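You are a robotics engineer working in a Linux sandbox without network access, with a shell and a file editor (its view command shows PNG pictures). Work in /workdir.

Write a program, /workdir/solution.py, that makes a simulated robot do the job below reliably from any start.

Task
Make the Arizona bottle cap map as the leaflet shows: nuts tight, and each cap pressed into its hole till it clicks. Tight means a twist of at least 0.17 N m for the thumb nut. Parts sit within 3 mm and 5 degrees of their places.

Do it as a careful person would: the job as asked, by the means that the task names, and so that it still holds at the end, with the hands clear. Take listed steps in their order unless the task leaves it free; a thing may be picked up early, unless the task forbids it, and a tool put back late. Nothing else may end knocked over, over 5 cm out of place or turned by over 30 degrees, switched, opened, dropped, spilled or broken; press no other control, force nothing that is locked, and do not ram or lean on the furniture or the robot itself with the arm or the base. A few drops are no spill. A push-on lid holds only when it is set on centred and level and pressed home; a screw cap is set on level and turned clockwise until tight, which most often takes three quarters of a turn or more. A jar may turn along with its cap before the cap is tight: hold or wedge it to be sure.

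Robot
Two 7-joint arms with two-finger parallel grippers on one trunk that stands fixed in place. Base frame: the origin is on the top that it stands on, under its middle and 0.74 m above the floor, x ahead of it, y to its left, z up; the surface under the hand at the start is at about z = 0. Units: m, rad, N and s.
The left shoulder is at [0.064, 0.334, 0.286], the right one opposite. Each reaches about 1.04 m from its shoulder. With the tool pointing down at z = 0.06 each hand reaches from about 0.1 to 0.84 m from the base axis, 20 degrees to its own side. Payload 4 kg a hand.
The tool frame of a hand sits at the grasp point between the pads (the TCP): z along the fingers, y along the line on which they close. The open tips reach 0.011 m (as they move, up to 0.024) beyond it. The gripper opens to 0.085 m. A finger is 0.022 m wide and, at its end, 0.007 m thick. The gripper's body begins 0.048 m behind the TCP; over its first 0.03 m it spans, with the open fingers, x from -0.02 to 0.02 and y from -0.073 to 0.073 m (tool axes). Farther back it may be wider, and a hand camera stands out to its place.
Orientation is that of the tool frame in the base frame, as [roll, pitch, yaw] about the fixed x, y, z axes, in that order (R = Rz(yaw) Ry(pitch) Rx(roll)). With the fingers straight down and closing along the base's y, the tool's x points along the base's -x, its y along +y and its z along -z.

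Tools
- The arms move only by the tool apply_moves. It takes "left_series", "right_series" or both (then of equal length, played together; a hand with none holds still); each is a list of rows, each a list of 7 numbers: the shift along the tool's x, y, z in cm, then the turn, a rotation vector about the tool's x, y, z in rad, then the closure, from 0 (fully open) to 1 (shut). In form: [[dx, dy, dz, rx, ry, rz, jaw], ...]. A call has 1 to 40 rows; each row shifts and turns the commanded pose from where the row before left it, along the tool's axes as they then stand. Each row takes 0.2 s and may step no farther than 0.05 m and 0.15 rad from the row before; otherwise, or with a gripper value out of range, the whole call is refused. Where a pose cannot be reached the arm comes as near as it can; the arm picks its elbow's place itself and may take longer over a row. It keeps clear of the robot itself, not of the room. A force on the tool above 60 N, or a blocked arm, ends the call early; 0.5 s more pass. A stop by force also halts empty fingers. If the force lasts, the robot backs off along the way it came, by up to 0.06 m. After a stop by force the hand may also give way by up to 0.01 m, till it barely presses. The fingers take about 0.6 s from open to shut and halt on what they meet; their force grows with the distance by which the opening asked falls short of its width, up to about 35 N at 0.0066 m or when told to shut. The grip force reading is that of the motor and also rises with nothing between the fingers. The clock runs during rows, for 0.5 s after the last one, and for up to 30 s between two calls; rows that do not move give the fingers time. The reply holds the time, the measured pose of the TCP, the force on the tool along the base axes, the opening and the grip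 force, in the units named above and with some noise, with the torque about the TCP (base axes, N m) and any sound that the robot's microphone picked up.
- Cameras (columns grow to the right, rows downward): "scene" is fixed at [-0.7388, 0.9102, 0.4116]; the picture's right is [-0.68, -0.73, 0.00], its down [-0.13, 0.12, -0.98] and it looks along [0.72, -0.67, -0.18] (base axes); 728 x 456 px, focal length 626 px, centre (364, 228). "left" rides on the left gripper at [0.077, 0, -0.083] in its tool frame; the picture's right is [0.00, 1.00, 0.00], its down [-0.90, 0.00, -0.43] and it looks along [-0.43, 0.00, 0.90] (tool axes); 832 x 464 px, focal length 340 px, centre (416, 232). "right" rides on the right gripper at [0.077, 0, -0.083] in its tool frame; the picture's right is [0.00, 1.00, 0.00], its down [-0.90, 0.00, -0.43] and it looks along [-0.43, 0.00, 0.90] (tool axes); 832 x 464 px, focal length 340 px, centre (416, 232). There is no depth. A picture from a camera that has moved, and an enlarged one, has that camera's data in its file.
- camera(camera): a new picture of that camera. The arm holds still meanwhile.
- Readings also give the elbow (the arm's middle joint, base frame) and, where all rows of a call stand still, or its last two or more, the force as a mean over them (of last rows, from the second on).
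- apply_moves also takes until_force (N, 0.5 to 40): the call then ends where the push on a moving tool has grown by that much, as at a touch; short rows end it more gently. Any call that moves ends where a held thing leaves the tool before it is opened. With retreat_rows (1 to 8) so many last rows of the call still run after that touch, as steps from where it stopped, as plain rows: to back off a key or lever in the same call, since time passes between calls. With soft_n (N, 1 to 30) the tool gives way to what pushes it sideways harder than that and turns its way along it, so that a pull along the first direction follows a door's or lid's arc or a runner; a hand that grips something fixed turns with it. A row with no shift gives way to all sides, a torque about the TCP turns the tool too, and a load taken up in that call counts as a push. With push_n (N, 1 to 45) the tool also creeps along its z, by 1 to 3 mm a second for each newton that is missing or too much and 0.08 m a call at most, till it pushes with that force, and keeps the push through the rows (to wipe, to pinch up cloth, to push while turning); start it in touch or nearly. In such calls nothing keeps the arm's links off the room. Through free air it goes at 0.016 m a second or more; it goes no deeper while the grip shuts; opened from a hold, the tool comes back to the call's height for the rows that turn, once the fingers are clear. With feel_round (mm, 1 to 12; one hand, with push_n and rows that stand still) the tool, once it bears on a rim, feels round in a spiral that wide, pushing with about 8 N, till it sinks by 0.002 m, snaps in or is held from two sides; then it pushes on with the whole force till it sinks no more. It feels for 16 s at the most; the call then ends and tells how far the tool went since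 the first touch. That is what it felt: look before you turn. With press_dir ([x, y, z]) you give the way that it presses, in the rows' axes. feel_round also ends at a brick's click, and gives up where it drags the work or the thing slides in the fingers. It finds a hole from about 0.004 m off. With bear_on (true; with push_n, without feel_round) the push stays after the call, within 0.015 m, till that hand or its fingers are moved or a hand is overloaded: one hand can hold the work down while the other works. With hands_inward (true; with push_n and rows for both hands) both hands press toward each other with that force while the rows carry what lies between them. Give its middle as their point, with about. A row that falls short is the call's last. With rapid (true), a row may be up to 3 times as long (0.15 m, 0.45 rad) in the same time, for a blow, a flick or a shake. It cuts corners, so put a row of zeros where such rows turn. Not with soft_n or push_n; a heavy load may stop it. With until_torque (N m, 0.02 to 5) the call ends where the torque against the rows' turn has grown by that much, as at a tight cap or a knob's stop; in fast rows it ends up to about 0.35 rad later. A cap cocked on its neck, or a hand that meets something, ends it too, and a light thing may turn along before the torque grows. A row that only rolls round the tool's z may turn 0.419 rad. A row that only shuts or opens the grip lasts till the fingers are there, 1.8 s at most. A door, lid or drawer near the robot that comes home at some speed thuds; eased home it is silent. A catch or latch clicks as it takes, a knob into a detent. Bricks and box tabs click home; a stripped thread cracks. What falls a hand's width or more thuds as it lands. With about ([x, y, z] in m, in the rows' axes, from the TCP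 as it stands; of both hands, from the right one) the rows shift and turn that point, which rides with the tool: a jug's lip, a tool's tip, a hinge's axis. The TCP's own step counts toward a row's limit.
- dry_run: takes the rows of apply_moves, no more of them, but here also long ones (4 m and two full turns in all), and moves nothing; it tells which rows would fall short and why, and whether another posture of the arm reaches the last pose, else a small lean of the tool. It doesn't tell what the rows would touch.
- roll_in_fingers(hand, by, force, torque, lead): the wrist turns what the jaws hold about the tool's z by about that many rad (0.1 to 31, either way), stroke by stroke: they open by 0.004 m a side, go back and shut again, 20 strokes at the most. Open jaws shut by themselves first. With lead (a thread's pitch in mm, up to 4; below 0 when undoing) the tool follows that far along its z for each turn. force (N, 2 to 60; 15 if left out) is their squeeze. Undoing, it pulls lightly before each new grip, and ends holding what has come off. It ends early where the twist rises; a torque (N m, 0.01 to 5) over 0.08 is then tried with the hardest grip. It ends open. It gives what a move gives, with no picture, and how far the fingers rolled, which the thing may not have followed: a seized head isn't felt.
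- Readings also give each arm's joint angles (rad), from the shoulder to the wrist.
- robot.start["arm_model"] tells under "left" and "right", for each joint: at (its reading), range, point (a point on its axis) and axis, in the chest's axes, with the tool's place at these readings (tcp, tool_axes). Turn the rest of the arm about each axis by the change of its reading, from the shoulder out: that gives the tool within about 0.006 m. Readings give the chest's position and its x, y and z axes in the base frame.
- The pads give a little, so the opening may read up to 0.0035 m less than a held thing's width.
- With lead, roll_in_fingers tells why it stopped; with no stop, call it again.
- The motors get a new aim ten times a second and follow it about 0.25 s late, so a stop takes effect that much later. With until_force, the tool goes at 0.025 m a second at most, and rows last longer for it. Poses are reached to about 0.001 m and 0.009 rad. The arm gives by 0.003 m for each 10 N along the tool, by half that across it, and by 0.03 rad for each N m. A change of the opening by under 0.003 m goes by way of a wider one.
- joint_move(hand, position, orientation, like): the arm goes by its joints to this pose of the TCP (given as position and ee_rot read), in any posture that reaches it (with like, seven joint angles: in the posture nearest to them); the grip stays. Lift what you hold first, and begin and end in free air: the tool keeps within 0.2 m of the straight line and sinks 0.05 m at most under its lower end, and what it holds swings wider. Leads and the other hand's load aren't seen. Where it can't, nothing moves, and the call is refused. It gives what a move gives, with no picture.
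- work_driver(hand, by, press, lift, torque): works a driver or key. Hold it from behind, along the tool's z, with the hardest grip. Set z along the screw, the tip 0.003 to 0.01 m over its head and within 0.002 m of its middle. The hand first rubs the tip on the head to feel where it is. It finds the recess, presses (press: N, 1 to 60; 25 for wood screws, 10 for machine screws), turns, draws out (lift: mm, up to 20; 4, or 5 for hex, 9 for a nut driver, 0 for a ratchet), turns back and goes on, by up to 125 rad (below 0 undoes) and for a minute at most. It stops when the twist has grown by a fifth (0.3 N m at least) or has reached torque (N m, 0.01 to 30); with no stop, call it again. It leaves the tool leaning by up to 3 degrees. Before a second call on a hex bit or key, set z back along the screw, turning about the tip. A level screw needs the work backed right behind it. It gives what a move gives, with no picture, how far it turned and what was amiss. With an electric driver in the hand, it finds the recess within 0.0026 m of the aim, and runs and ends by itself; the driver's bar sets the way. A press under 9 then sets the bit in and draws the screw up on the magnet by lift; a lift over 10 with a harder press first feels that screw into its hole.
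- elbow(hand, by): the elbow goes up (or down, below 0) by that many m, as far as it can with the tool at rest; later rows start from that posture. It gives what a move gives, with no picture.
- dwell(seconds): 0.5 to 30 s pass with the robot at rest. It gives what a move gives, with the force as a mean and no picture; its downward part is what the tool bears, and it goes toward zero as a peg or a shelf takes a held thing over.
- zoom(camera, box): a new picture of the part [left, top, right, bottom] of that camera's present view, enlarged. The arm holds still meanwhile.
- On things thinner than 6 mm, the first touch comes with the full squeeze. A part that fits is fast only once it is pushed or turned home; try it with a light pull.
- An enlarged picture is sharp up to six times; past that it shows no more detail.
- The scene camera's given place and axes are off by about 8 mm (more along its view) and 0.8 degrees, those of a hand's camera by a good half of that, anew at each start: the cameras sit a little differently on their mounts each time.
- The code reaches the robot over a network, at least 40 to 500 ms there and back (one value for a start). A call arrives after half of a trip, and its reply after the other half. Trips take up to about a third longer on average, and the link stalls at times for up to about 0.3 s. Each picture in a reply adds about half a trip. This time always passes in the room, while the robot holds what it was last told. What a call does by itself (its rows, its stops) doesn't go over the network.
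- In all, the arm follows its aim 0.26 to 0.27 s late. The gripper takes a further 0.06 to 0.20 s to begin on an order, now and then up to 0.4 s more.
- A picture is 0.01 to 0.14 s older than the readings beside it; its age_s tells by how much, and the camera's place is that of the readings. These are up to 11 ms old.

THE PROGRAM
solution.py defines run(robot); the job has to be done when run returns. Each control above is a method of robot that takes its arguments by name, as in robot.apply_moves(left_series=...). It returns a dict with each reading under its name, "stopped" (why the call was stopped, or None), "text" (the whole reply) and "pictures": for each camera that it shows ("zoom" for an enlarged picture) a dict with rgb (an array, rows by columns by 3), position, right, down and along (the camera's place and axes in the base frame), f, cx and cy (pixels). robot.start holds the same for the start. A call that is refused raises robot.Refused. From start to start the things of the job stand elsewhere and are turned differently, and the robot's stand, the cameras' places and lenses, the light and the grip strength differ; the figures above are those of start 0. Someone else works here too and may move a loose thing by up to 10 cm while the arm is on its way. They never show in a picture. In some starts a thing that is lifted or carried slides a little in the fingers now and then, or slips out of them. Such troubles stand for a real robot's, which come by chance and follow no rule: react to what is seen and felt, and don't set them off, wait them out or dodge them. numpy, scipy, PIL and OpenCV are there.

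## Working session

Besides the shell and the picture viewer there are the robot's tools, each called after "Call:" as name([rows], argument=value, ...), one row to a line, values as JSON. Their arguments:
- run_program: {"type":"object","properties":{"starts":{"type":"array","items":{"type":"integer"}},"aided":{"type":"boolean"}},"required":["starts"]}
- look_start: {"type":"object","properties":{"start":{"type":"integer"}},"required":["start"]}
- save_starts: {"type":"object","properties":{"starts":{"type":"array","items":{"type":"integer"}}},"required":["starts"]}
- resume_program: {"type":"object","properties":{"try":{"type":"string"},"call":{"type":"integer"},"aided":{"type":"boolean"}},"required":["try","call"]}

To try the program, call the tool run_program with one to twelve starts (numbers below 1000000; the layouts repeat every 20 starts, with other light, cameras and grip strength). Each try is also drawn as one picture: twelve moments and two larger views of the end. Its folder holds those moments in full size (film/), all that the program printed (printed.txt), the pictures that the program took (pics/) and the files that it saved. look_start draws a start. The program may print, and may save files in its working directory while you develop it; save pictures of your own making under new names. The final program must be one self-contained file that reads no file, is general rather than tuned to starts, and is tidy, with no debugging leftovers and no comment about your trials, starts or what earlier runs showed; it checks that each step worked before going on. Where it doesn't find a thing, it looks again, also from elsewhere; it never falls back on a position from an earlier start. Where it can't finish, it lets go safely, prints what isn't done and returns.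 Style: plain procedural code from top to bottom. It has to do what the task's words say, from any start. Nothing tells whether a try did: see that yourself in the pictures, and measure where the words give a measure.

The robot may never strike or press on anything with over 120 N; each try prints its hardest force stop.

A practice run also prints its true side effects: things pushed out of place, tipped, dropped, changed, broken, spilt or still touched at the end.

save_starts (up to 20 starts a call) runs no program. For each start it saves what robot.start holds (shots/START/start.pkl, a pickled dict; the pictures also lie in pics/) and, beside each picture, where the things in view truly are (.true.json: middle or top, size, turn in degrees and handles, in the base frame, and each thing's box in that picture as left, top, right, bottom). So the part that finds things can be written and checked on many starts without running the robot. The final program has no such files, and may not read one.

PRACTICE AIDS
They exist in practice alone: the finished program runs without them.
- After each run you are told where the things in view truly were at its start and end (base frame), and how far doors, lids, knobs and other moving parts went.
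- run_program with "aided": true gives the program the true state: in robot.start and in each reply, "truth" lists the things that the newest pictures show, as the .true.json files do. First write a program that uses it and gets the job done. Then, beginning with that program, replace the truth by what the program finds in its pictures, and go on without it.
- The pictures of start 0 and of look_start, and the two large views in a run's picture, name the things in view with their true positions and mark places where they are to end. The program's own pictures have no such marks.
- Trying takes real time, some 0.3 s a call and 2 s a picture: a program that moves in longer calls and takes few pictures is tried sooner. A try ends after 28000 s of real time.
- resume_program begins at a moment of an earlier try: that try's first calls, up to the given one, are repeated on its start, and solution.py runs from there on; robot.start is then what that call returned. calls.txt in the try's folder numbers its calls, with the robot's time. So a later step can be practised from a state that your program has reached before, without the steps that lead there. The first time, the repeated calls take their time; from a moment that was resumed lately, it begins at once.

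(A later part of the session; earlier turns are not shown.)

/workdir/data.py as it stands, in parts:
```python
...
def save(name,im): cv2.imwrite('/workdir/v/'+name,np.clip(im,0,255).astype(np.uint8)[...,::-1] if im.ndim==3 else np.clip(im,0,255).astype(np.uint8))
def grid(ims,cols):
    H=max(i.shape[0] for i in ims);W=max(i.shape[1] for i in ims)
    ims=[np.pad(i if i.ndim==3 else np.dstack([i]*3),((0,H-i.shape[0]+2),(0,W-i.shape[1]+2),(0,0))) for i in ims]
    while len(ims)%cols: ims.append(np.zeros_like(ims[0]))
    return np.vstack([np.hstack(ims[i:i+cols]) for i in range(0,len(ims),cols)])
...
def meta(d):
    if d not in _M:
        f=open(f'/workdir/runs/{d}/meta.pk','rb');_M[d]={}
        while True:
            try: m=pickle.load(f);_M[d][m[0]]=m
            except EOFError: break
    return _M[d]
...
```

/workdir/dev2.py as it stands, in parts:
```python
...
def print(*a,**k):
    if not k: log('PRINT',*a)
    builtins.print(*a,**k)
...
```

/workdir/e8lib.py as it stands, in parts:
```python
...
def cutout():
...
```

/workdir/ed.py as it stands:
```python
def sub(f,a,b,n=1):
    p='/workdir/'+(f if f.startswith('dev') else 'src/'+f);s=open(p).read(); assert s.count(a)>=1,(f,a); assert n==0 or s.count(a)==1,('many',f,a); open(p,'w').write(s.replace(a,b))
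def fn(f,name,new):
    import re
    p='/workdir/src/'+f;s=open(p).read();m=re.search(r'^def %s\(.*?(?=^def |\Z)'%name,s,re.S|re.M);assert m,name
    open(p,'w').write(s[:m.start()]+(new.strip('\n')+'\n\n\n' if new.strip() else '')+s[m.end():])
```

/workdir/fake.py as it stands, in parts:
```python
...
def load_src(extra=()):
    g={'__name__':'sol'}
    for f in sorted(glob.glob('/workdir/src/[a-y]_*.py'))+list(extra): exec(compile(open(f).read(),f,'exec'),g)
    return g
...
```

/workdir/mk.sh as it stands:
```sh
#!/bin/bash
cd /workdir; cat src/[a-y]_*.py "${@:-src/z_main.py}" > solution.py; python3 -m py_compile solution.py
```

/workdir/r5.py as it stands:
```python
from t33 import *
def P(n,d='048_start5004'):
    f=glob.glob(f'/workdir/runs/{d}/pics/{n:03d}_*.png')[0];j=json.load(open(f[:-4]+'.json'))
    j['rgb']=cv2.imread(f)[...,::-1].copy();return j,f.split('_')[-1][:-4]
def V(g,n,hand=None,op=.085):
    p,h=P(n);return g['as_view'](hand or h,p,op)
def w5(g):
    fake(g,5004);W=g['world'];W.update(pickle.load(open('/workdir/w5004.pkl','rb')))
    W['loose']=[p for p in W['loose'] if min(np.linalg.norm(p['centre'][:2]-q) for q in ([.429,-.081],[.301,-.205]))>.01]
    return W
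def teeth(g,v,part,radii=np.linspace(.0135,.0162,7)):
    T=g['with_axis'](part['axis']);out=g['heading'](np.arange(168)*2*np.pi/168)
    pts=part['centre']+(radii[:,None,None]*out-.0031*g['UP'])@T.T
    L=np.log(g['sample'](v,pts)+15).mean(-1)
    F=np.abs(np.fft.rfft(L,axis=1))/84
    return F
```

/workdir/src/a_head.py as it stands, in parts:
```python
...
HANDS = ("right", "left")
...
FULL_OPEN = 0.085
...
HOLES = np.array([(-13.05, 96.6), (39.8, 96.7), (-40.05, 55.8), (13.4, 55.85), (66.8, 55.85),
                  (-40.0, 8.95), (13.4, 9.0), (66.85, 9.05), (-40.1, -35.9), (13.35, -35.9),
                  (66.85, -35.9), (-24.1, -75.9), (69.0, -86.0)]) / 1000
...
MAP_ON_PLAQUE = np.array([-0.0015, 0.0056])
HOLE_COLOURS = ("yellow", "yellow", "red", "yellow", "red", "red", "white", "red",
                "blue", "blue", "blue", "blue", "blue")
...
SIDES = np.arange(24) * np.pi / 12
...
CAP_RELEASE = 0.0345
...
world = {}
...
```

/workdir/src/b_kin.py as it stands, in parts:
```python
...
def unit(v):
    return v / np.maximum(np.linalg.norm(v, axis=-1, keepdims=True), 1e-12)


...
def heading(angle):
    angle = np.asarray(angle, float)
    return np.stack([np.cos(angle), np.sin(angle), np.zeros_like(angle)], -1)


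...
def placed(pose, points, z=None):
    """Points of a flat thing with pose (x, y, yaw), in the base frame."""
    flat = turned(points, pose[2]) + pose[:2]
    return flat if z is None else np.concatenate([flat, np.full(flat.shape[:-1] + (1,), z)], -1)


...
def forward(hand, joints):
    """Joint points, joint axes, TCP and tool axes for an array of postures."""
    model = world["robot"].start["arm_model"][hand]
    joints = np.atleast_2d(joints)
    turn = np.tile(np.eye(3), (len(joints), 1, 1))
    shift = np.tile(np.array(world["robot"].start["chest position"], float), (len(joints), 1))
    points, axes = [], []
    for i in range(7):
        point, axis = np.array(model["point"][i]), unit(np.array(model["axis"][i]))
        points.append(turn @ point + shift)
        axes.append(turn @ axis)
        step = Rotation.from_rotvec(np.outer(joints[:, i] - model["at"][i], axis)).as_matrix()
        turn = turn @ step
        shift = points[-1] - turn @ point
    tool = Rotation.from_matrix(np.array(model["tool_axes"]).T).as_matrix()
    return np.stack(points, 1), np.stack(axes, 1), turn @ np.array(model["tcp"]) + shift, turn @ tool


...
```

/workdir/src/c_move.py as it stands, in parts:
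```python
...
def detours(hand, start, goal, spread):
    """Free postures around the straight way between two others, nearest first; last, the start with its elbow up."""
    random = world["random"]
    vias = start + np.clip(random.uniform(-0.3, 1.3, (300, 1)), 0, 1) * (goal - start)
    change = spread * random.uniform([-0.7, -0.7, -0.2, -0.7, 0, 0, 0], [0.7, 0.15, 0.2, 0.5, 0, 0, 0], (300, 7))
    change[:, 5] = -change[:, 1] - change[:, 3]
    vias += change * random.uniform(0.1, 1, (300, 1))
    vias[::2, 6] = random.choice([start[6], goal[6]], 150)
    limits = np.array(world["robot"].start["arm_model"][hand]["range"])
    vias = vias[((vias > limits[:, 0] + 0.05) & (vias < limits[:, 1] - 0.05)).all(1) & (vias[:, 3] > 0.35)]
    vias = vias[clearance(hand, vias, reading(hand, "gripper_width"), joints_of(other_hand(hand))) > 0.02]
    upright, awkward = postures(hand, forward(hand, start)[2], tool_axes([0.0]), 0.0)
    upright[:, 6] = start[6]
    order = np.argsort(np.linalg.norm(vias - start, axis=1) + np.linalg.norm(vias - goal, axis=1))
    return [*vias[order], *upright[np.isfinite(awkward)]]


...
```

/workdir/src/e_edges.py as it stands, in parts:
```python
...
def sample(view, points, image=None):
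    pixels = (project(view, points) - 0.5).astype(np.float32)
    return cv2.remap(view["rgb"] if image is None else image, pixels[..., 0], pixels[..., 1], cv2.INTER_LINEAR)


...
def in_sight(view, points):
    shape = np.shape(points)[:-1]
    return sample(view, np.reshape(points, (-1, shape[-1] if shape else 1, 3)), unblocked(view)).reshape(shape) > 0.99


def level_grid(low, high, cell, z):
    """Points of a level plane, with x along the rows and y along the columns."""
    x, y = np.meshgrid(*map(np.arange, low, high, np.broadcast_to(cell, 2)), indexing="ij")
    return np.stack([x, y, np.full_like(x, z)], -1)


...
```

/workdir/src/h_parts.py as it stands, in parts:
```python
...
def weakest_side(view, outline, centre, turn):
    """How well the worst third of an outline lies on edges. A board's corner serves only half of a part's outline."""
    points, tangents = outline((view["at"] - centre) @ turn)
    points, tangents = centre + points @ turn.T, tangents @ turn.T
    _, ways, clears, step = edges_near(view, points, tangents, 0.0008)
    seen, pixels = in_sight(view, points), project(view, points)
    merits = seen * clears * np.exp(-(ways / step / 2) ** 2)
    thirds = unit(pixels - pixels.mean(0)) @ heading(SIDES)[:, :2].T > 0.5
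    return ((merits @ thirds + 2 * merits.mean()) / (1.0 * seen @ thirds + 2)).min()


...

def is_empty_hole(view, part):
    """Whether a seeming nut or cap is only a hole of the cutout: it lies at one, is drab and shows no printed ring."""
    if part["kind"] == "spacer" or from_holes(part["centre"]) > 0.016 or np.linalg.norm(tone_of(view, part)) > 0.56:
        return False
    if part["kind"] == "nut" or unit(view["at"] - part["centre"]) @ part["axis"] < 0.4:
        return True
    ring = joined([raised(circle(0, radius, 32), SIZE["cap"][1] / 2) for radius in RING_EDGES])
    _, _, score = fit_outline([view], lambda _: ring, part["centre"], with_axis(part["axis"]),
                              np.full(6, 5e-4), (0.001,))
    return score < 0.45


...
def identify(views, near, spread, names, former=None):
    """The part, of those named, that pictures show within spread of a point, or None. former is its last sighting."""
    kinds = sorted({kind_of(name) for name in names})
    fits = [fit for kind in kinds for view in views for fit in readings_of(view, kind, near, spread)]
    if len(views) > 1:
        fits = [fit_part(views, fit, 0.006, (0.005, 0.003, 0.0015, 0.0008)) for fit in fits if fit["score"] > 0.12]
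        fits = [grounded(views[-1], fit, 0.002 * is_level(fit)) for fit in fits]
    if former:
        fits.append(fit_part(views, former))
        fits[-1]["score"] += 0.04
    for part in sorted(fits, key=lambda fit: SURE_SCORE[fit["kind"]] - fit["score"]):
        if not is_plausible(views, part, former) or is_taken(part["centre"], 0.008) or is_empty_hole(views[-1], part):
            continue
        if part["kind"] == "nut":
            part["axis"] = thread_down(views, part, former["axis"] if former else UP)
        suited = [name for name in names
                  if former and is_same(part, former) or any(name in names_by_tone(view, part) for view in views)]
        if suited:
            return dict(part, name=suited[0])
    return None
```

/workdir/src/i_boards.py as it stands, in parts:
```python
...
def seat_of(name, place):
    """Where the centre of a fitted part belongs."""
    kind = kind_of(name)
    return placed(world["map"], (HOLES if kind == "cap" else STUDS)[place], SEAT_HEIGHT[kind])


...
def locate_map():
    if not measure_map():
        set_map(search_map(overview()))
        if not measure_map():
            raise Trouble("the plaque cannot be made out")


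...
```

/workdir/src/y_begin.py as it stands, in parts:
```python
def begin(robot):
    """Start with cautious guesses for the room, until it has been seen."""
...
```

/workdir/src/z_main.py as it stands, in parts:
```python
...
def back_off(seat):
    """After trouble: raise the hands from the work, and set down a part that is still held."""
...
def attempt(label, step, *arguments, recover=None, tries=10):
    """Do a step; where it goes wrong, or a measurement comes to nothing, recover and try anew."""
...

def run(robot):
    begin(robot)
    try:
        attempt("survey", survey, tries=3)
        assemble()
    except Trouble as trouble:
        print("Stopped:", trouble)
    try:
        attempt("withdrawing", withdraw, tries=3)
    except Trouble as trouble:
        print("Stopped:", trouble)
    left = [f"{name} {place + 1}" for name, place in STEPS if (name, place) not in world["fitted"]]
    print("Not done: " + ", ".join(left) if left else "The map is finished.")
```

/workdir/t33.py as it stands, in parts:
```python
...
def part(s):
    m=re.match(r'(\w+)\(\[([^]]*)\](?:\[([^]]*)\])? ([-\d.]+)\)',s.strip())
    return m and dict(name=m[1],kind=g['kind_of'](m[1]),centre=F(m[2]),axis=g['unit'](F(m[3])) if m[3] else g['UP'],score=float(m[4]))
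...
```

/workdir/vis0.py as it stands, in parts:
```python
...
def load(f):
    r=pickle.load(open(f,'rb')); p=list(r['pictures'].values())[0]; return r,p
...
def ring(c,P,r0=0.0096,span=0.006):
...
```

View /workdir/v/a.png

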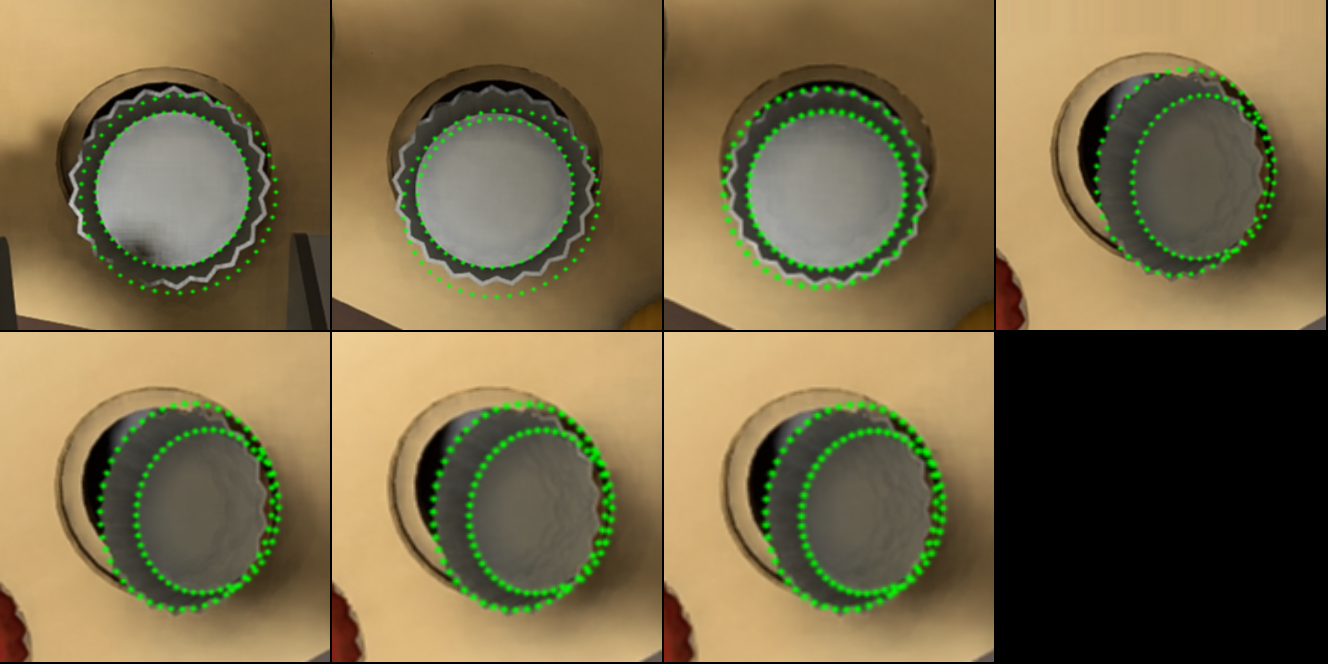

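```bash
cd /workdir && cat > /tmp/e5.py <<'E'
from ed import *
sub('h_parts.py','''def is_empty_hole(view, part):
    """Whether a seeming nut or cap is only a hole of the cutout: it lies at one, is drab and shows no printed ring."""
''','''def covered_share(view, point):
    """How much of the wooden chamfer round the hole nearest to a point is hidden by something grey."""
    pose, _, top = world["blocks"]["cutout"]
    hole = min(placed(pose, HOLES, top - 0.001), key=lambda hole: np.linalg.norm(hole - point))
    middles = hole + level_grid((-0.002, -0.002), (0.0021, 0.0021), 0.001, 0).reshape(-1, 1, 3)
    rings = middles + 0.0147 * heading(SIDES)
    chamfer, wood = (np.log(sample(view, points) * world["gains"][view["hand"]] + 15) @ [0.5, 0.5, -1]
                     for points in (rings, middles + 0.021 * heading(SIDES)))
    return ((chamfer < 0.5 * np.median(wood)) & in_sight(view, rings)).mean(1).min()


def is_empty_hole(view, part):
    """Whether a seeming nut or cap is only a hole of the cutout.

    It lies at one, is drab, and shows no printed ring or, if it seems upside down, leaves the hole's chamfer bare."""
''')
sub('h_parts.py','''    if part["kind"] == "nut" or unit(view["at"] - part["centre"]) @ part["axis"] < 0.4:
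        return True
''','''    if part["kind"] == "nut":
        return True
    if unit(view["at"] - part["centre"]) @ part["axis"] < 0.4:
        return covered_share(view, part["centre"]) < 0.2
''')
E
./py /tmp/e5.py; cat > /tmp/b3.py <<'E'
from r5 import *
import collections
g=load_src();W=w5(g);seat=g['seat_of']('red',4)
print([round(g['covered_share'](V(g,n,'right',.0345),seat),2) for n in (774,779,780,796,797,798,799)])
def one(d):
    M=meta(d);out=[]
    ns=[n for n,m in M.items() if ('cutout',0) in m[3]['fitted']]
    for n in ns[::max(1,len(ns)//45)]:
        v=at(g,d,n);W=g['world']
        if W['held']: continue
        for p,h in enumerate(g['placed'](W['map'],g['HOLES'],.038)):
            if (g['HOLE_COLOURS'][p],p) in W['fitted'] or not g['in_sight'](v,h+.012*g['heading'](g['SIDES'])).all(): continue
            if any(np.linalg.norm(h[:2]-q[:2])<.003 for q in W['lost at']): continue
            w=v['at']-h
            if g['unit'](w)[2]>.7 and np.linalg.norm(w)<.4: out.append((round(g['covered_share'](v,h),2),d,n,p,round(g['unit'](w)[2],2),int(v['f'])))
    return out
R=sum(Pool(2).map(one,[D.split('/')[-1] for D in glob.glob('runs/046_*') if '1110' not in D]),[])
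print(len(R),sorted(collections.Counter(r[0] for r in R).items()))
R=sorted(R,reverse=True)[:24];print(R)
ims=[]
for r in R:
    v=at(g,r[1],r[2]);h=g['placed'](g['world']['map'],g['HOLES'][r[3]],.038);u=g['project'](v,h);k=int(.028*v['f']/np.linalg.norm(v['at']-h))
    im=cv2.resize(cv2.getRectSubPix(v['rgb'].astype(np.uint8),(2*k,2*k),tuple(map(float,u))),(160,160));cv2.putText(im,str(r[0]),(2,14),0,.5,(0,255,0),1);ims.append(im)
save('a.png',grid(ims,8))
E
time timeout 250 ./py /tmp/b3.py
```

```text
[np.float64(0.46), np.float64(0.46), np.float64(0.46), np.float64(0.25), np.float64(0.25), np.float64(0.25), np.float64(0.21)]
270 [(np.float64(0.0), 268), (np.float64(0.54), 1), (np.float64(0.58), 1)]
[(np.float64(0.58), '046_start37', 1148, 11, np.float64(0.79), 881), (np.float64(0.54), '046_start37', 1144, 11, np.float64(0.93), 1031), (np.float64(0.0), '046_start49', 645, 7, np.float64(0.87), 801), (np.float64(0.0), '046_start49', 645, 1, np.float64(0.89), 801), (np.float64(0.0), '046_start49', 600, 7, np.float64(0.71), 339), (np.float64(0.0), '046_start49', 600, 6, np.float64(0.84), 339), (np.float64(0.0), '046_start49', 600, 5, np.float64(0.95), 339), (np.float64(0.0), '046_start49', 600, 4, np.float64(0.71), 339), (np.float64(0.0), '046_start49', 600, 3, np.float64(0.84), 339), (np.float64(0.0), '046_start49', 600, 2, np.float64(0.95), 339), (np.float64(0.0), '046_start49', 600, 1, np.float64(0.74), 339), (np.float64(0.0), '046_start49', 466, 11, np.float64(0.98), 339), (np.float64(0.0), '046_start49', 466, 10, np.float64(0.88), 339), (np.float64(0.0), '046_start49', 466, 9, np.float64(0.98), 339), (np.float64(0.0), '046_start49', 466, 8, np.float64(1.0), 339), (np.float64(0.0), '046_start49', 466, 7, np.float64(0.86), 339), (np.float64(0.0), '046_start49', 466, 6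, np.float64(0.94), 339), (np.float64(0.0), '046_start49', 466, 4, np.float64(0.79), 339), (np.float64(0.0), '046_start49', 244, 4, np.float64(0.95), 1025), (np.float64(0.0), '046_start49', 244, 1, np.float64(0.95), 1025), (np.float64(0.0), '046_start49', 241, 6, np.float64(0.93), 823), (np.float64(0.0), '046_start49', 241, 5, np.float64(0.97), 823), (np.float64(0.0), '046_start49', 241, 3, np.float64(0.95), 823), (np.float64(0.0), '046_start49', 241, 2, np.float64(0.99), 823)]
real	0m6.995s
user	0m11.133s
sys	0m0.730s
```

View /workdir/v/a.png

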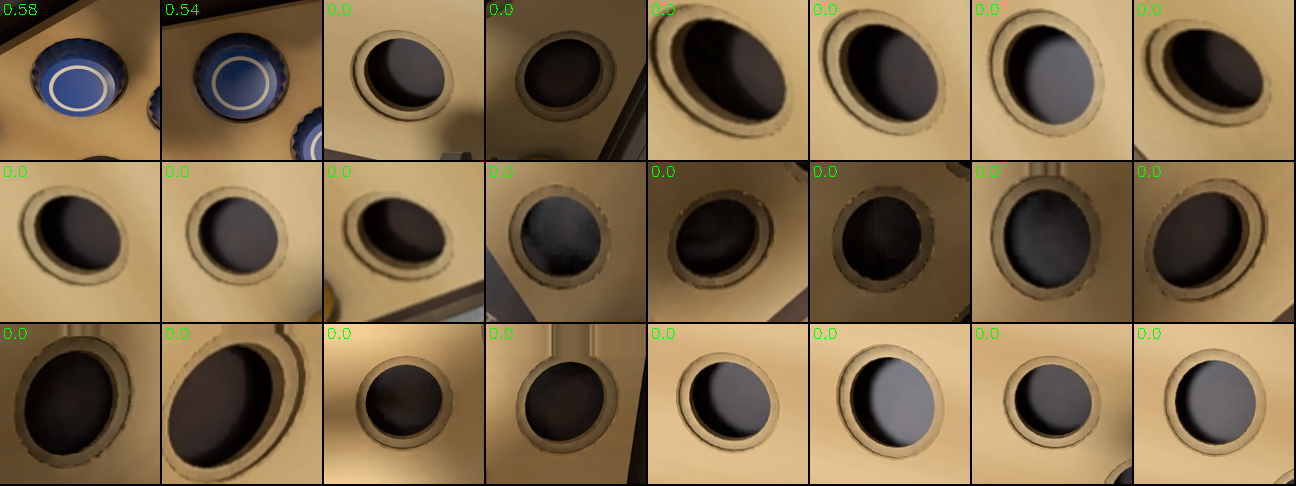

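```bash
cd /workdir && sed -i 's/covered_share(view, part\["centre"\]) < 0.2/covered_share(view, part["centre"]) < 0.15/' src/h_parts.py && sed -n 60,70p dev2.py | cut -c1-200; cat > mkres.py <<'E'
from r5 import *
g=load_src();W=w5(g)
st=W['robot'].start
ST0={'arm_model':st['arm_model'],'chest position':st['chest position'],'pictures':{h:{k:st['pictures'][h][k] for k in('f','cx','cy')} for h in('left','right')}}
W0={k:v for k,v in W.items() if k not in('robot','reply','random')}
def lit(x):
    if isinstance(x,np.ndarray): return 'np.array(%r)'%x.tolist()
    if isinstance(x,dict): return '{'+','.join('%r:%s'%(k,lit(v)) for k,v in x.items())+'}'
    if isinstance(x,list): return '['+','.join(map(lit,x))+']'
    if isinstance(x,tuple): return '('+''.join(lit(v)+',' for v in x)+')'
    return repr(x.item() if isinstance(x,np.generic) else x)
open('/tmp/res_main.py','w').write(open('src/z_main.py').read()+'''

ST0=%s
W0=%s
def run(robot):
    reply=robot.start
    for h in HANDS: ST0['pictures'][h]['rgb']=np.zeros((464,832,3))
    robot.start=dict(reply,**ST0)
    begin(robot);world.update(W0);world['reply']=reply
    world['asked opening']={'right':CAP_RELEASE,'left':FULL_OPEN}
    world['lost at'].append(seat_of('red',4))
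    DEV['cap']=reply['clock']+900
    try: attempt('red 5',fit_cap,'red',4,recover=lambda:(back_off(seat_of('red',4)),locate_map()))
    except Trouble as t: print('Stopped',t)
    print(world['fitted'][-1],[(p['name'],p['centre'].round(3)) for p in world['loose'] if p['name']=='red'])
'''%(lit(ST0),lit(W0)))
E
./py mkres.py && ./mk.sh /tmp/res_main.py dev2.py
```

```text
    except Exception: log('CRASH',traceback.format_exc()); builtins.print(traceback.format_exc()[-600:])
    log('END real %.0f cpu %.0f'%(time.time()-t0,time.process_time()))
```

Call:
resume_program(try="048_start5004", call=719, aided=true)

```text
start 5004: the program ran to its end; ended at 2197 s after 407 calls; force stops 0; side effects: none; picture: runs/050_start5004/film.png
truly, at the start (base frame, m): map plaque middle [0.214, 0.098, 0.024], turned -90.0 degrees; plywood state cutout middle [0.276, 0.39, 0.041], turned -63.0 degrees; spacer middle [0.457, -0.394, 0.006], turned 46.0 degrees; spacer middle [0.496, -0.286, 0.006], turned -146.0 degrees; spacer middle [0.257, -0.346, 0.016], turned -1.0 degrees; thumb nut middle [0.309, -0.311, 0.018], turned 92.0 degrees; thumb nut middle [0.497, -0.141, 0.008], turned 157.0 degrees; thumb nut middle [0.498, -0.339, 0.008], turned 56.0 degrees; yellow bottle cap middle [0.429, -0.143, 0.021], turned 0.0 degrees; yellow bottle cap middle [0.365, -0.329, 0.021], turned 0.0 degrees; red bottle cap middle [0.429, -0.081, 0.021], turned 0.0 degrees; yellow bottle cap middle [0.429, -0.205, 0.021], turned 0.0 degrees; red bottle cap middle [0.301, -0.205, 0.021], turned 0.0 degrees; red bottle cap middle [0.365, -0.205, 0.021], turned 0.0 degrees; white bottle cap middle [0.301, -0.081, 0.021], turned 0.0 degrees; red bottle cap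 middle [0.365, -0.267, 0.021], turned 0.0 degrees
truly, at the end (base frame, m): map plaque middle [0.213, 0.096, 0.024], turned -90.0 degrees; plywood state cutout middle [0.218, 0.097, 0.035], turned -90.0 degrees; thumb nut middle [0.319, 0.015, 0.045], turned -137.0 degrees; thumb nut middle [0.319, 0.154, 0.045], turned 52.0 degrees; thumb nut middle [0.122, 0.075, 0.045], turned -165.0 degrees; yellow bottle cap middle [0.429, -0.143, 0.021], turned 0.0 degrees; yellow bottle cap middle [0.365, -0.329, 0.021], turned 0.0 degrees; red bottle cap middle [0.227, 0.03, 0.039], turned 32.0 degrees; yellow bottle cap middle [0.429, -0.205, 0.021], turned 0.0 degrees; red bottle cap middle [0.301, -0.205, 0.021], turned 0.0 degrees; red bottle cap middle [0.275, 0.031, 0.037], turned -96.0 degrees; white bottle cap middle [0.301, -0.081, 0.021], turned 0.0 degrees; red bottle cap middle [0.276, 0.01, 0.042], turned 66.0 degrees; blue bottle cap middle [0.365, -0.143, 0.021], turned 0.0 degrees; blue bottle cap middle [0.429, -0.329, 0.021], turned 0.0 degrees; blue bottle cap middle [0.429, -0.267, 0.021], turned 0.0 degrees
red 5: the red slipped out of the left hand
red 5: the cap does not go home in its hole
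           ~~~~~~~~^^^^^^^^^^^^^^^^^^^^^^^^^^
  File "solution.py", line 645, in close_up
    return snap(watcher(target) or look_at(target, 0.26), target, width)
  File "solution.py", line 578, in snap
    picture = world["robot"].zoom(camera=hand, box=box)["pictures"]["zoom"]
              ~~~~~~~~~~~~~~~~~~~^^^^^^^^^^^^^^^^^^^^^^
  File "solution.py", line 2453, in w
    if world.get('reply',{}).get('clock',0)>DEV.get('cap',3200): raise RuntimeError('dev time cap')
                                                                 ^^^^^^^^^^^^^^^^^^^^^^^^^^^^^^^^^^
RuntimeError: dev time cap
```

```bash
cd /workdir && cp old/solution_048.py solution.py; uptime; tail -1 runs/050_start5004/log.txt; grep -v "identify\|fit_board\|= make_out.*None" runs/050_start5004/log.txt | cut -c1-210 | head -90
```

```text
 15:55:37 up 21:41,  0 users,  load average: 0.06, 0.21, 0.18
 407 2196.5 END real 1337 cpu 332
   0 1291.5 > fit_cap red 4
   4 1299.6 . = make_out V2 [0.2737 0.0317 0.039 ] 0.0320 [red] red([0.2737 0.0317 0.04  ] 0.00) -> red([0.2758 0.0272 0.0372][ 0.26 -0.53 -0.81] 0.36) 
   4 1299.6 . = seen_on_seat V2 red 4 -> None 
   4 1299.6 . > inspect [[0.2737 0.0317 0.044 ]] 0.0450
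   7 1310.5 . . = make_out V5 [0.2737 0.0317 0.044 ] 0.0450 [red] -> red([0.2758 0.0272 0.0372][ 0.26 -0.53 -0.81] 0.39) 
   7 1310.5 . = best_grip red [0.2737 0.0317 0.039 ] [] 0.0000 -> plan(left 8.64 lean -40 side -64 tcp [0.2786 0.0215 0.0625] INDIRECT side) 
  18 1333.3 .   ! l z 0.063 F [-0.9, 0.2, 0.3] Mz -0.01 w 0.0305 g 9.6  
  20 1337.2 . = pick red([0.2763 0.0272 0.0372][ 0.25 -0.51 -0.82] 0.52) plan(left 8.64 lean -40 side -64 tcp [0.2791 0.0216 0.0625] INDIRECT side) -> True 
  20 1337.2 . > set_down [0.2737 0.0317 0.039 ]
  21 1337.2 . . = refit_held -> None held(red [ 0.0113 -0.      0.0238] ax [ 0.966 -0.     0.259])
  22 1337.2 . .   ! l z 0.12 F [0.4, -0.5, 1.6] Mz 0.01 w 0.029 g 0.1 stopped (left hand): the held thing left the tool; the commanded pose is now the measured one 
  22 1346.7 PRINT red 5: the red slipped out of the left hand
  22 1346.7 > back_off [0.2737 0.0317 0.039 ]
  22 1346.7 > locate_map
  24 1349.7 > fit_cap red 4
  27 1353.3 . = make_out V25 [0.2744 0.0308 0.039 ] 0.0320 [red] red([0.2744 0.0308 0.04  ] 0.00) -> red([0.2741 0.0316 0.039 ][-0. -0. -1.] 0.40) 
  27 1353.3 . = seen_on_seat V25 red 4 -> None 
  27 1353.3 . > inspect [[0.2851 0.0124 0.044 ]] 0.0450
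  28 1353.3 . . = make_out V28 [0.2851 0.0124 0.044 ] 0.0450 [red] -> red([0.2747 0.0305 0.0411][-0. -0. -1.] 0.46) 
  28 1353.3 . = best_grip red [0.2744 0.0308 0.039 ] [] 0.0000 -> plan(left 8.10 lean -40 side -30 tcp [0.2817 0.0265 0.064 ] INDIRECT side) 
  39 1375.8 . = pick red([0.2762 0.0305 0.039 ][-0.14  0.07 -0.99] 0.33) plan(left 8.10 lean -40 side -30 tcp [0.2833 0.0264 0.0619] INDIRECT side) -> False 
  39 1375.8 . = best_grip red [0.2744 0.0308 0.039 ] [side] 0.1500 -> plan(right 9.76 lean -40 side 105 tcp [0.2746 0.0381 0.0634] INDIRECT side) 
  43 1387.2 . > inspect [[0.2762 0.0305 0.044 ]] 0.0450
  49 1404.3 . > inspect A8 0.0150
  64 1429.5 . > inspect A12 0.0450
  81 1469.7 . > overview
  95 1522.3 . < overview -> [V85,V87,V89,V93,V95] 
  95 1522.3 . > inspect A25 0.0150
  97 1526.2 . . = make_out V97 [ 0.302 -0.204  0.026] 0.0150 [red] -> red([ 0.3    -0.2043  0.0228] 0.53) 
  97 1526.2 . = best_grip red [0.2744 0.0308 0.039 ] [side] 0.3000 -> plan(left 1.50 lean 0 side -150 tcp [ 0.3649 -0.2047  0.0384] side) 
 102 1540.0 . > inspect [[ 0.3649 -0.2047  0.0241]] 0.0450
 105 1546.6 . > inspect A8 0.0150
 119 1572.8 . > inspect A12 0.0450
 134 1606.9 . > overview
 146 1662.4 . < overview -> [V137,V139,V141,V144,V146] 
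 146 1662.4 . > inspect A25 0.0150
 184 1730.6 . = best_grip red [0.2744 0.0308 0.039 ] [side] 0.4500 -> plan(left 1.51 lean 0 side -105 tcp [ 0.3651 -0.2667  0.0384] side) 
 193 1749.6 .   ! l z 0.0406 F [-0.6, 2.6, 3.1] Mz -0.01 w 0.0296 g 7.0  
 195 1753.5 . = pick red([ 0.3651 -0.2665  0.0212] 0.60) plan(left 1.51 lean 0 side -105 tcp [ 0.3651 -0.2665  0.0384] side) -> True 
 195 1753.5 . = plan_put [0.2744 0.0308 0.039 ] -> plan(left 0.08 lean 0 side -45 tcp [0.2749 0.0303 0.0637]) 
 198 1758.6 . > lower_to_hole [0.2743 0.0309 0.039 ]
 201 1760.4 . . = refit_held -> None held(red [-0.0009  0.0005  0.0196] ax [ 0.02   0.056 -0.998])
 201 1760.4 . . = poise [0.2743 0.0309 0.039 ] 0.0180 0.3000 -> [[0.2752 0.0305 0.0586],z[ 0. -0. -1.]] 
 205 1765.9 . > press_home red 4
 206 1765.9 . . = make_out V206 [0.2743 0.0309 0.039 ] 0.0320 [red] red([0.2743 0.0309 0.04  ] 0.00) -> red([0.2742 0.0315 0.0411] 0.41) 
 206 1765.9 . . = seen_on_seat V206 red 4 -> red([0.2742 0.0315 0.0411] 0.41) 
 206 1765.9 . . = look_at_cap red 4 -> [red([0.2742 0.0315 0.0411] 0.41),[ 0.     -0.0007  0.    ]] 
 209 1774.0 . . = touch left [0.2743 0.0309 0.0421] 18 -> 0.0457 
 212 1776.4 . . = make_out V212 [0.2743 0.0309 0.039 ] 0.0320 [red] red([0.2743 0.0309 0.04  ] 0.00) -> red([0.2747 0.0308 0.0427] 0.66) 
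 212 1776.4 . . = seen_on_seat V212 red 4 -> red([0.2747 0.0308 0.0427] 0.66) 
 212 1776.4 . . = look_at_cap red 4 -> [red([0.2747 0.0308 0.0427] 0.66),[-0.0004  0.     -0.    ]] 
 222 1791.2 . . = touch left [0.2743 0.0309 0.0421] 30 -> 0.0455 
 225 1793.7 . . = make_out V225 [0.2743 0.0309 0.039 ] 0.0320 [red] red([0.2743 0.0309 0.04  ] 0.00) -> red([0.2746 0.0313 0.0411] 0.57) 
 225 1793.7 . . = seen_on_seat V225 red 4 -> red([0.2746 0.0313 0.0411] 0.57) 
 225 1793.7 . . = look_at_cap red 4 -> [red([0.2746 0.0313 0.0411] 0.57),[-0.0004 -0.0004  0.    ]] 
 228 1802.8 . . = touch left [0.2743 0.0309 0.0421] 30 -> 0.0454 
 231 1805.2 . . = make_out V231 [0.2743 0.0309 0.039 ] 0.0320 [red] red([0.2743 0.0309 0.04  ] 0.00) -> red([0.2743 0.0313 0.0411] 0.54) 
 231 1805.2 . . = seen_on_seat V231 red 4 -> red([0.2743 0.0313 0.0411] 0.54) 
 231 1805.2 . . = look_at_cap red 4 -> [red([0.2743 0.0313 0.0411] 0.54),[-0.     -0.0004  0.    ]] 
 234 1814.3 . . = touch left [0.2743 0.0309 0.0421] 30 -> 0.0456 
 237 1816.6 . . = make_out V237 [0.2743 0.0309 0.039 ] 0.0320 [red] red([0.2743 0.0309 0.04  ] 0.00) -> red([0.2746 0.0313 0.0411] 0.49) 
 237 1816.6 . . = seen_on_seat V237 red 4 -> red([0.2746 0.0313 0.0411] 0.49) 
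 237 1816.6 . . = look_at_cap red 4 -> [red([0.2746 0.0313 0.0411] 0.49),[-0.0003 -0.0004  0.    ]] 
 245 1829.4 . . = touch left [0.2743 0.0309 0.0421] 30 -> 0.0456 
 246 1830.4 PRINT red 5: the cap does not go home in its hole
 246 1830.4 > back_off [0.2743 0.0309 0.039 ]
 246 1830.4 > locate_map
 248 1832.1 > fit_cap red 4
 249 1832.1 . = seen_on_seat V249 red 4 -> None 
 249 1832.1 . > inspect [[0.2743 0.0309 0.044 ]] 0.0450
 252 1837.9 . > inspect A8 0.0150
 263 1854.2 . > inspect A12 0.0450
 278 1884.5 . > overview
 290 1935.1 . < overview -> [V281,V283,V285,V288,V290] 
 290 1935.1 . > inspect A25 0.0150
 328 2007.4 . = best_grip red [0.2741 0.0306 0.039 ] [] 0.0000 -> plan(left 2.70 lean -23 side -60 tcp [0.2747 0.031  0.065 ] skirt) 
 341 2029.1 .   ! l z 0.0638 F [0.2, 0.7, 0.6] Mz -0.01 w 0.0238 g 0.1 stopped in row 1 (left hand): the held thing left the tool; the commanded pose is now the measured one 
 344 2038.0 . = pick red([0.2737 0.0338 0.039 ] 0.52) plan(left 2.70 lean -23 side -60 tcp [0.2738 0.0335 0.0629] skirt) -> False 
 344 2038.0 . = best_grip red [0.2741 0.0306 0.039 ] [skirt] 0.1500 -> plan(left 3.88 lean -23 side -60 tcp [0.2738 0.0335 0.0644] skirt) 
 347 2041.0 . > inspect [[0.2737 0.0338 0.044 ]] 0.0450
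 349 2044.2 . . = make_out V349 [0.2737 0.0338 0.044 ] 0.0450 [red] -> red([0.2763 0.0098 0.0434] 0.64) 
 351 2048.0 . > inspect A8 0.0150
 362 2065.4 . > inspect A12 0.0450
 381 2117.5 . > overview
 393 2165.7 . < overview -> [V384,V386,V388,V391,V393] 
 393 2165.7 . > inspect A24 0.0150
 407 2196.5 CRASH Traceback (most recent call last):
  File "solution.py", line 2470, in run
    try: _run(Counting(robot))
         ~~~~^^^^^^^^^^^^^^^^^
```

```bash
cd /workdir && cmp solution.py runs/048_start5000/solution.py && echo "solution.py is the build of batch 048"; cp -r src old/src_050; cp old/src_048/*.py src/; cat > /tmp/c1.py <<'E'
from t33 import *
g=load_src()
END={5000:(.274,.046,-88),5001:(.32,.113,-83),5002:(.378,.05,-92),5003:(.333,.12,-97),5005:(.33,.114,-91),5006:(.325,.019,-96),5007:(.317,.056,-86),5008:(.339,.102,-91),5010:(.326,.132,-86),5011:(.252,.118,93),5012:(.32,.002,-96)}
for s,(x,y,a) in END.items():
    d=f'runs/048_start{s}';H=g['placed'](np.array([x,y,np.radians(a)]),g['HOLES'])
    C=[l.split() for l in open(d+'/calls.txt')];T=[float(c[1]) for c in C]
    idx=[i for i,c in enumerate(C) if c[3] in('zoom','camera')]
    fs=sorted((f for f in glob.glob(d+'/pics/*.json') if '/000_' not in f),key=lambda f:int(f.split('/')[-1].split('_')[0]))
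    ev=[]
    for i,f in zip(idx,fs):
        j=json.load(open(f));v=g['mounted'](j,np.zeros(6));tcp,_=g['tool_of'](j)
        dist=np.linalg.norm(H-tcp[:2],axis=1)
        run=[];k=i+1
        while k<len(C) and C[k][3]=='apply_moves': run.append(round(T[k]-T[k-1],1));k+=1
        ev.append((int(dist.argmin()) if dist.min()<.022 and 'zoom' in f else -1,tcp[2],run,i+1))
    odd=[]
    for p in range(13):
        last=max(k for k,e in enumerate(ev) if e[0]==p and e[1]<.115 and e[2])
        k=last;looks=[]
        while ev[k][0] in(p,-1) and not(ev[k][0]==p and ev[k][1]<.084) and last-k<8:
            if ev[k][0]==p: looks.append(ev[k])
            k-=1
        if len(looks)!=1: odd.append((p,[(e[3],e[2]) for e in looks[::-1]]))
    print(s,'single look+press:',13-len(odd))
    for o in odd: print('    ',o)
E
./py /tmp/c1.py
```

```text
solution.py is the build of batch 048
5000 single look+press: 13
5001 single look+press: 12
     (8, [(925, [3.3, 0.9, 0.9, 4.5, 1.1, 1.3]), (932, [3.4, 1.1, 2.6, 1.7, 1.3, 1.1, 1.3]), (940, [3.4, 1.1, 5.4, 1.3, 1.3])])
5002 single look+press: 13
5003 single look+press: 9
     (2, [(690, []), (692, [5.9]), (702, [3.5, 1.0, 0.7, 0.8, 0.8, 4.3, 1.0, 1.6])])
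     (4, [(487, [3.3]), (499, [3.1, 1.0, 0.8, 0.8, 4.2, 1.2, 1.7])])
     (9, [(848, [3.3, 0.8, 0.7, 2.5, 1.6, 1.3, 1.0, 1.2]), (857, [3.1, 1.0, 0.8, 0.8, 0.8, 4.2, 1.0, 1.7])])
     (12, [(798, []), (800, [5.1]), (812, [3.3, 1.0, 0.8, 0.8, 0.8, 0.8, 0.7, 0.8, 4.3, 1.0, 1.8])])
5005 single look+press: 12
     (10, [(797, [3.2, 1.1, 1.9, 1.7, 3.0, 1.1, 1.2]), (805, [3.1, 1.1, 0.8, 0.9, 0.8, 4.3, 1.0, 1.9])])
5006 single look+press: 13
5007 single look+press: 13
5008 single look+press: 12
     (10, [(852, [3.6, 1.0, 0.8, 4.5, 1.3, 1.3]), (859, [3.6, 1.1, 0.9, 0.9, 0.9, 0.9, 5.6, 1.3, 1.8])])
5010 single look+press: 13
5011 single look+press: 12
     (1, [(652, [3.3, 0.8, 2.1, 1.6, 1.2, 0.9, 1.2]), (660, [3.4, 1.0, 4.4, 1.2, 1.6])])
5012 single look+press: 12
     (2, [(811, [3.3, 0.9, 1.0, 0.9, 0.9, 1.2, 0.9, 0.9, 4.6, 1.1, 1.1]), (823, [3.4, 1.1, 2.1, 1.7, 1.2, 1.3, 1.4]), (831, [3.5, 1.1, 0.9, 1.0, 0.9, 0.9, 5.6, 1.1, 1.6])])
```

```bash
cd /workdir && cmp solution.py old/solution_048.py && echo same && python3 -c "import ast;ast.parse(open('solution.py').read());print('parses')" && wc -l solution.py && grep -nE "open\(|pickle|np\.load|imread|truth" solution.py | head
```

```text
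same
parses
2381 solution.py
1450:def is_open(points):
1462:    return spots[is_open(spots) & ~is_taken(spots, 0.018) & (from_holes(spots) > 0.018) & ~clutter][:count]
1496:    inside = (spots[:, :2] > AREA[0]).all(1) & (spots[:, :2] < AREA[1]).all(1) & is_open(spots) & (away < reach)
```

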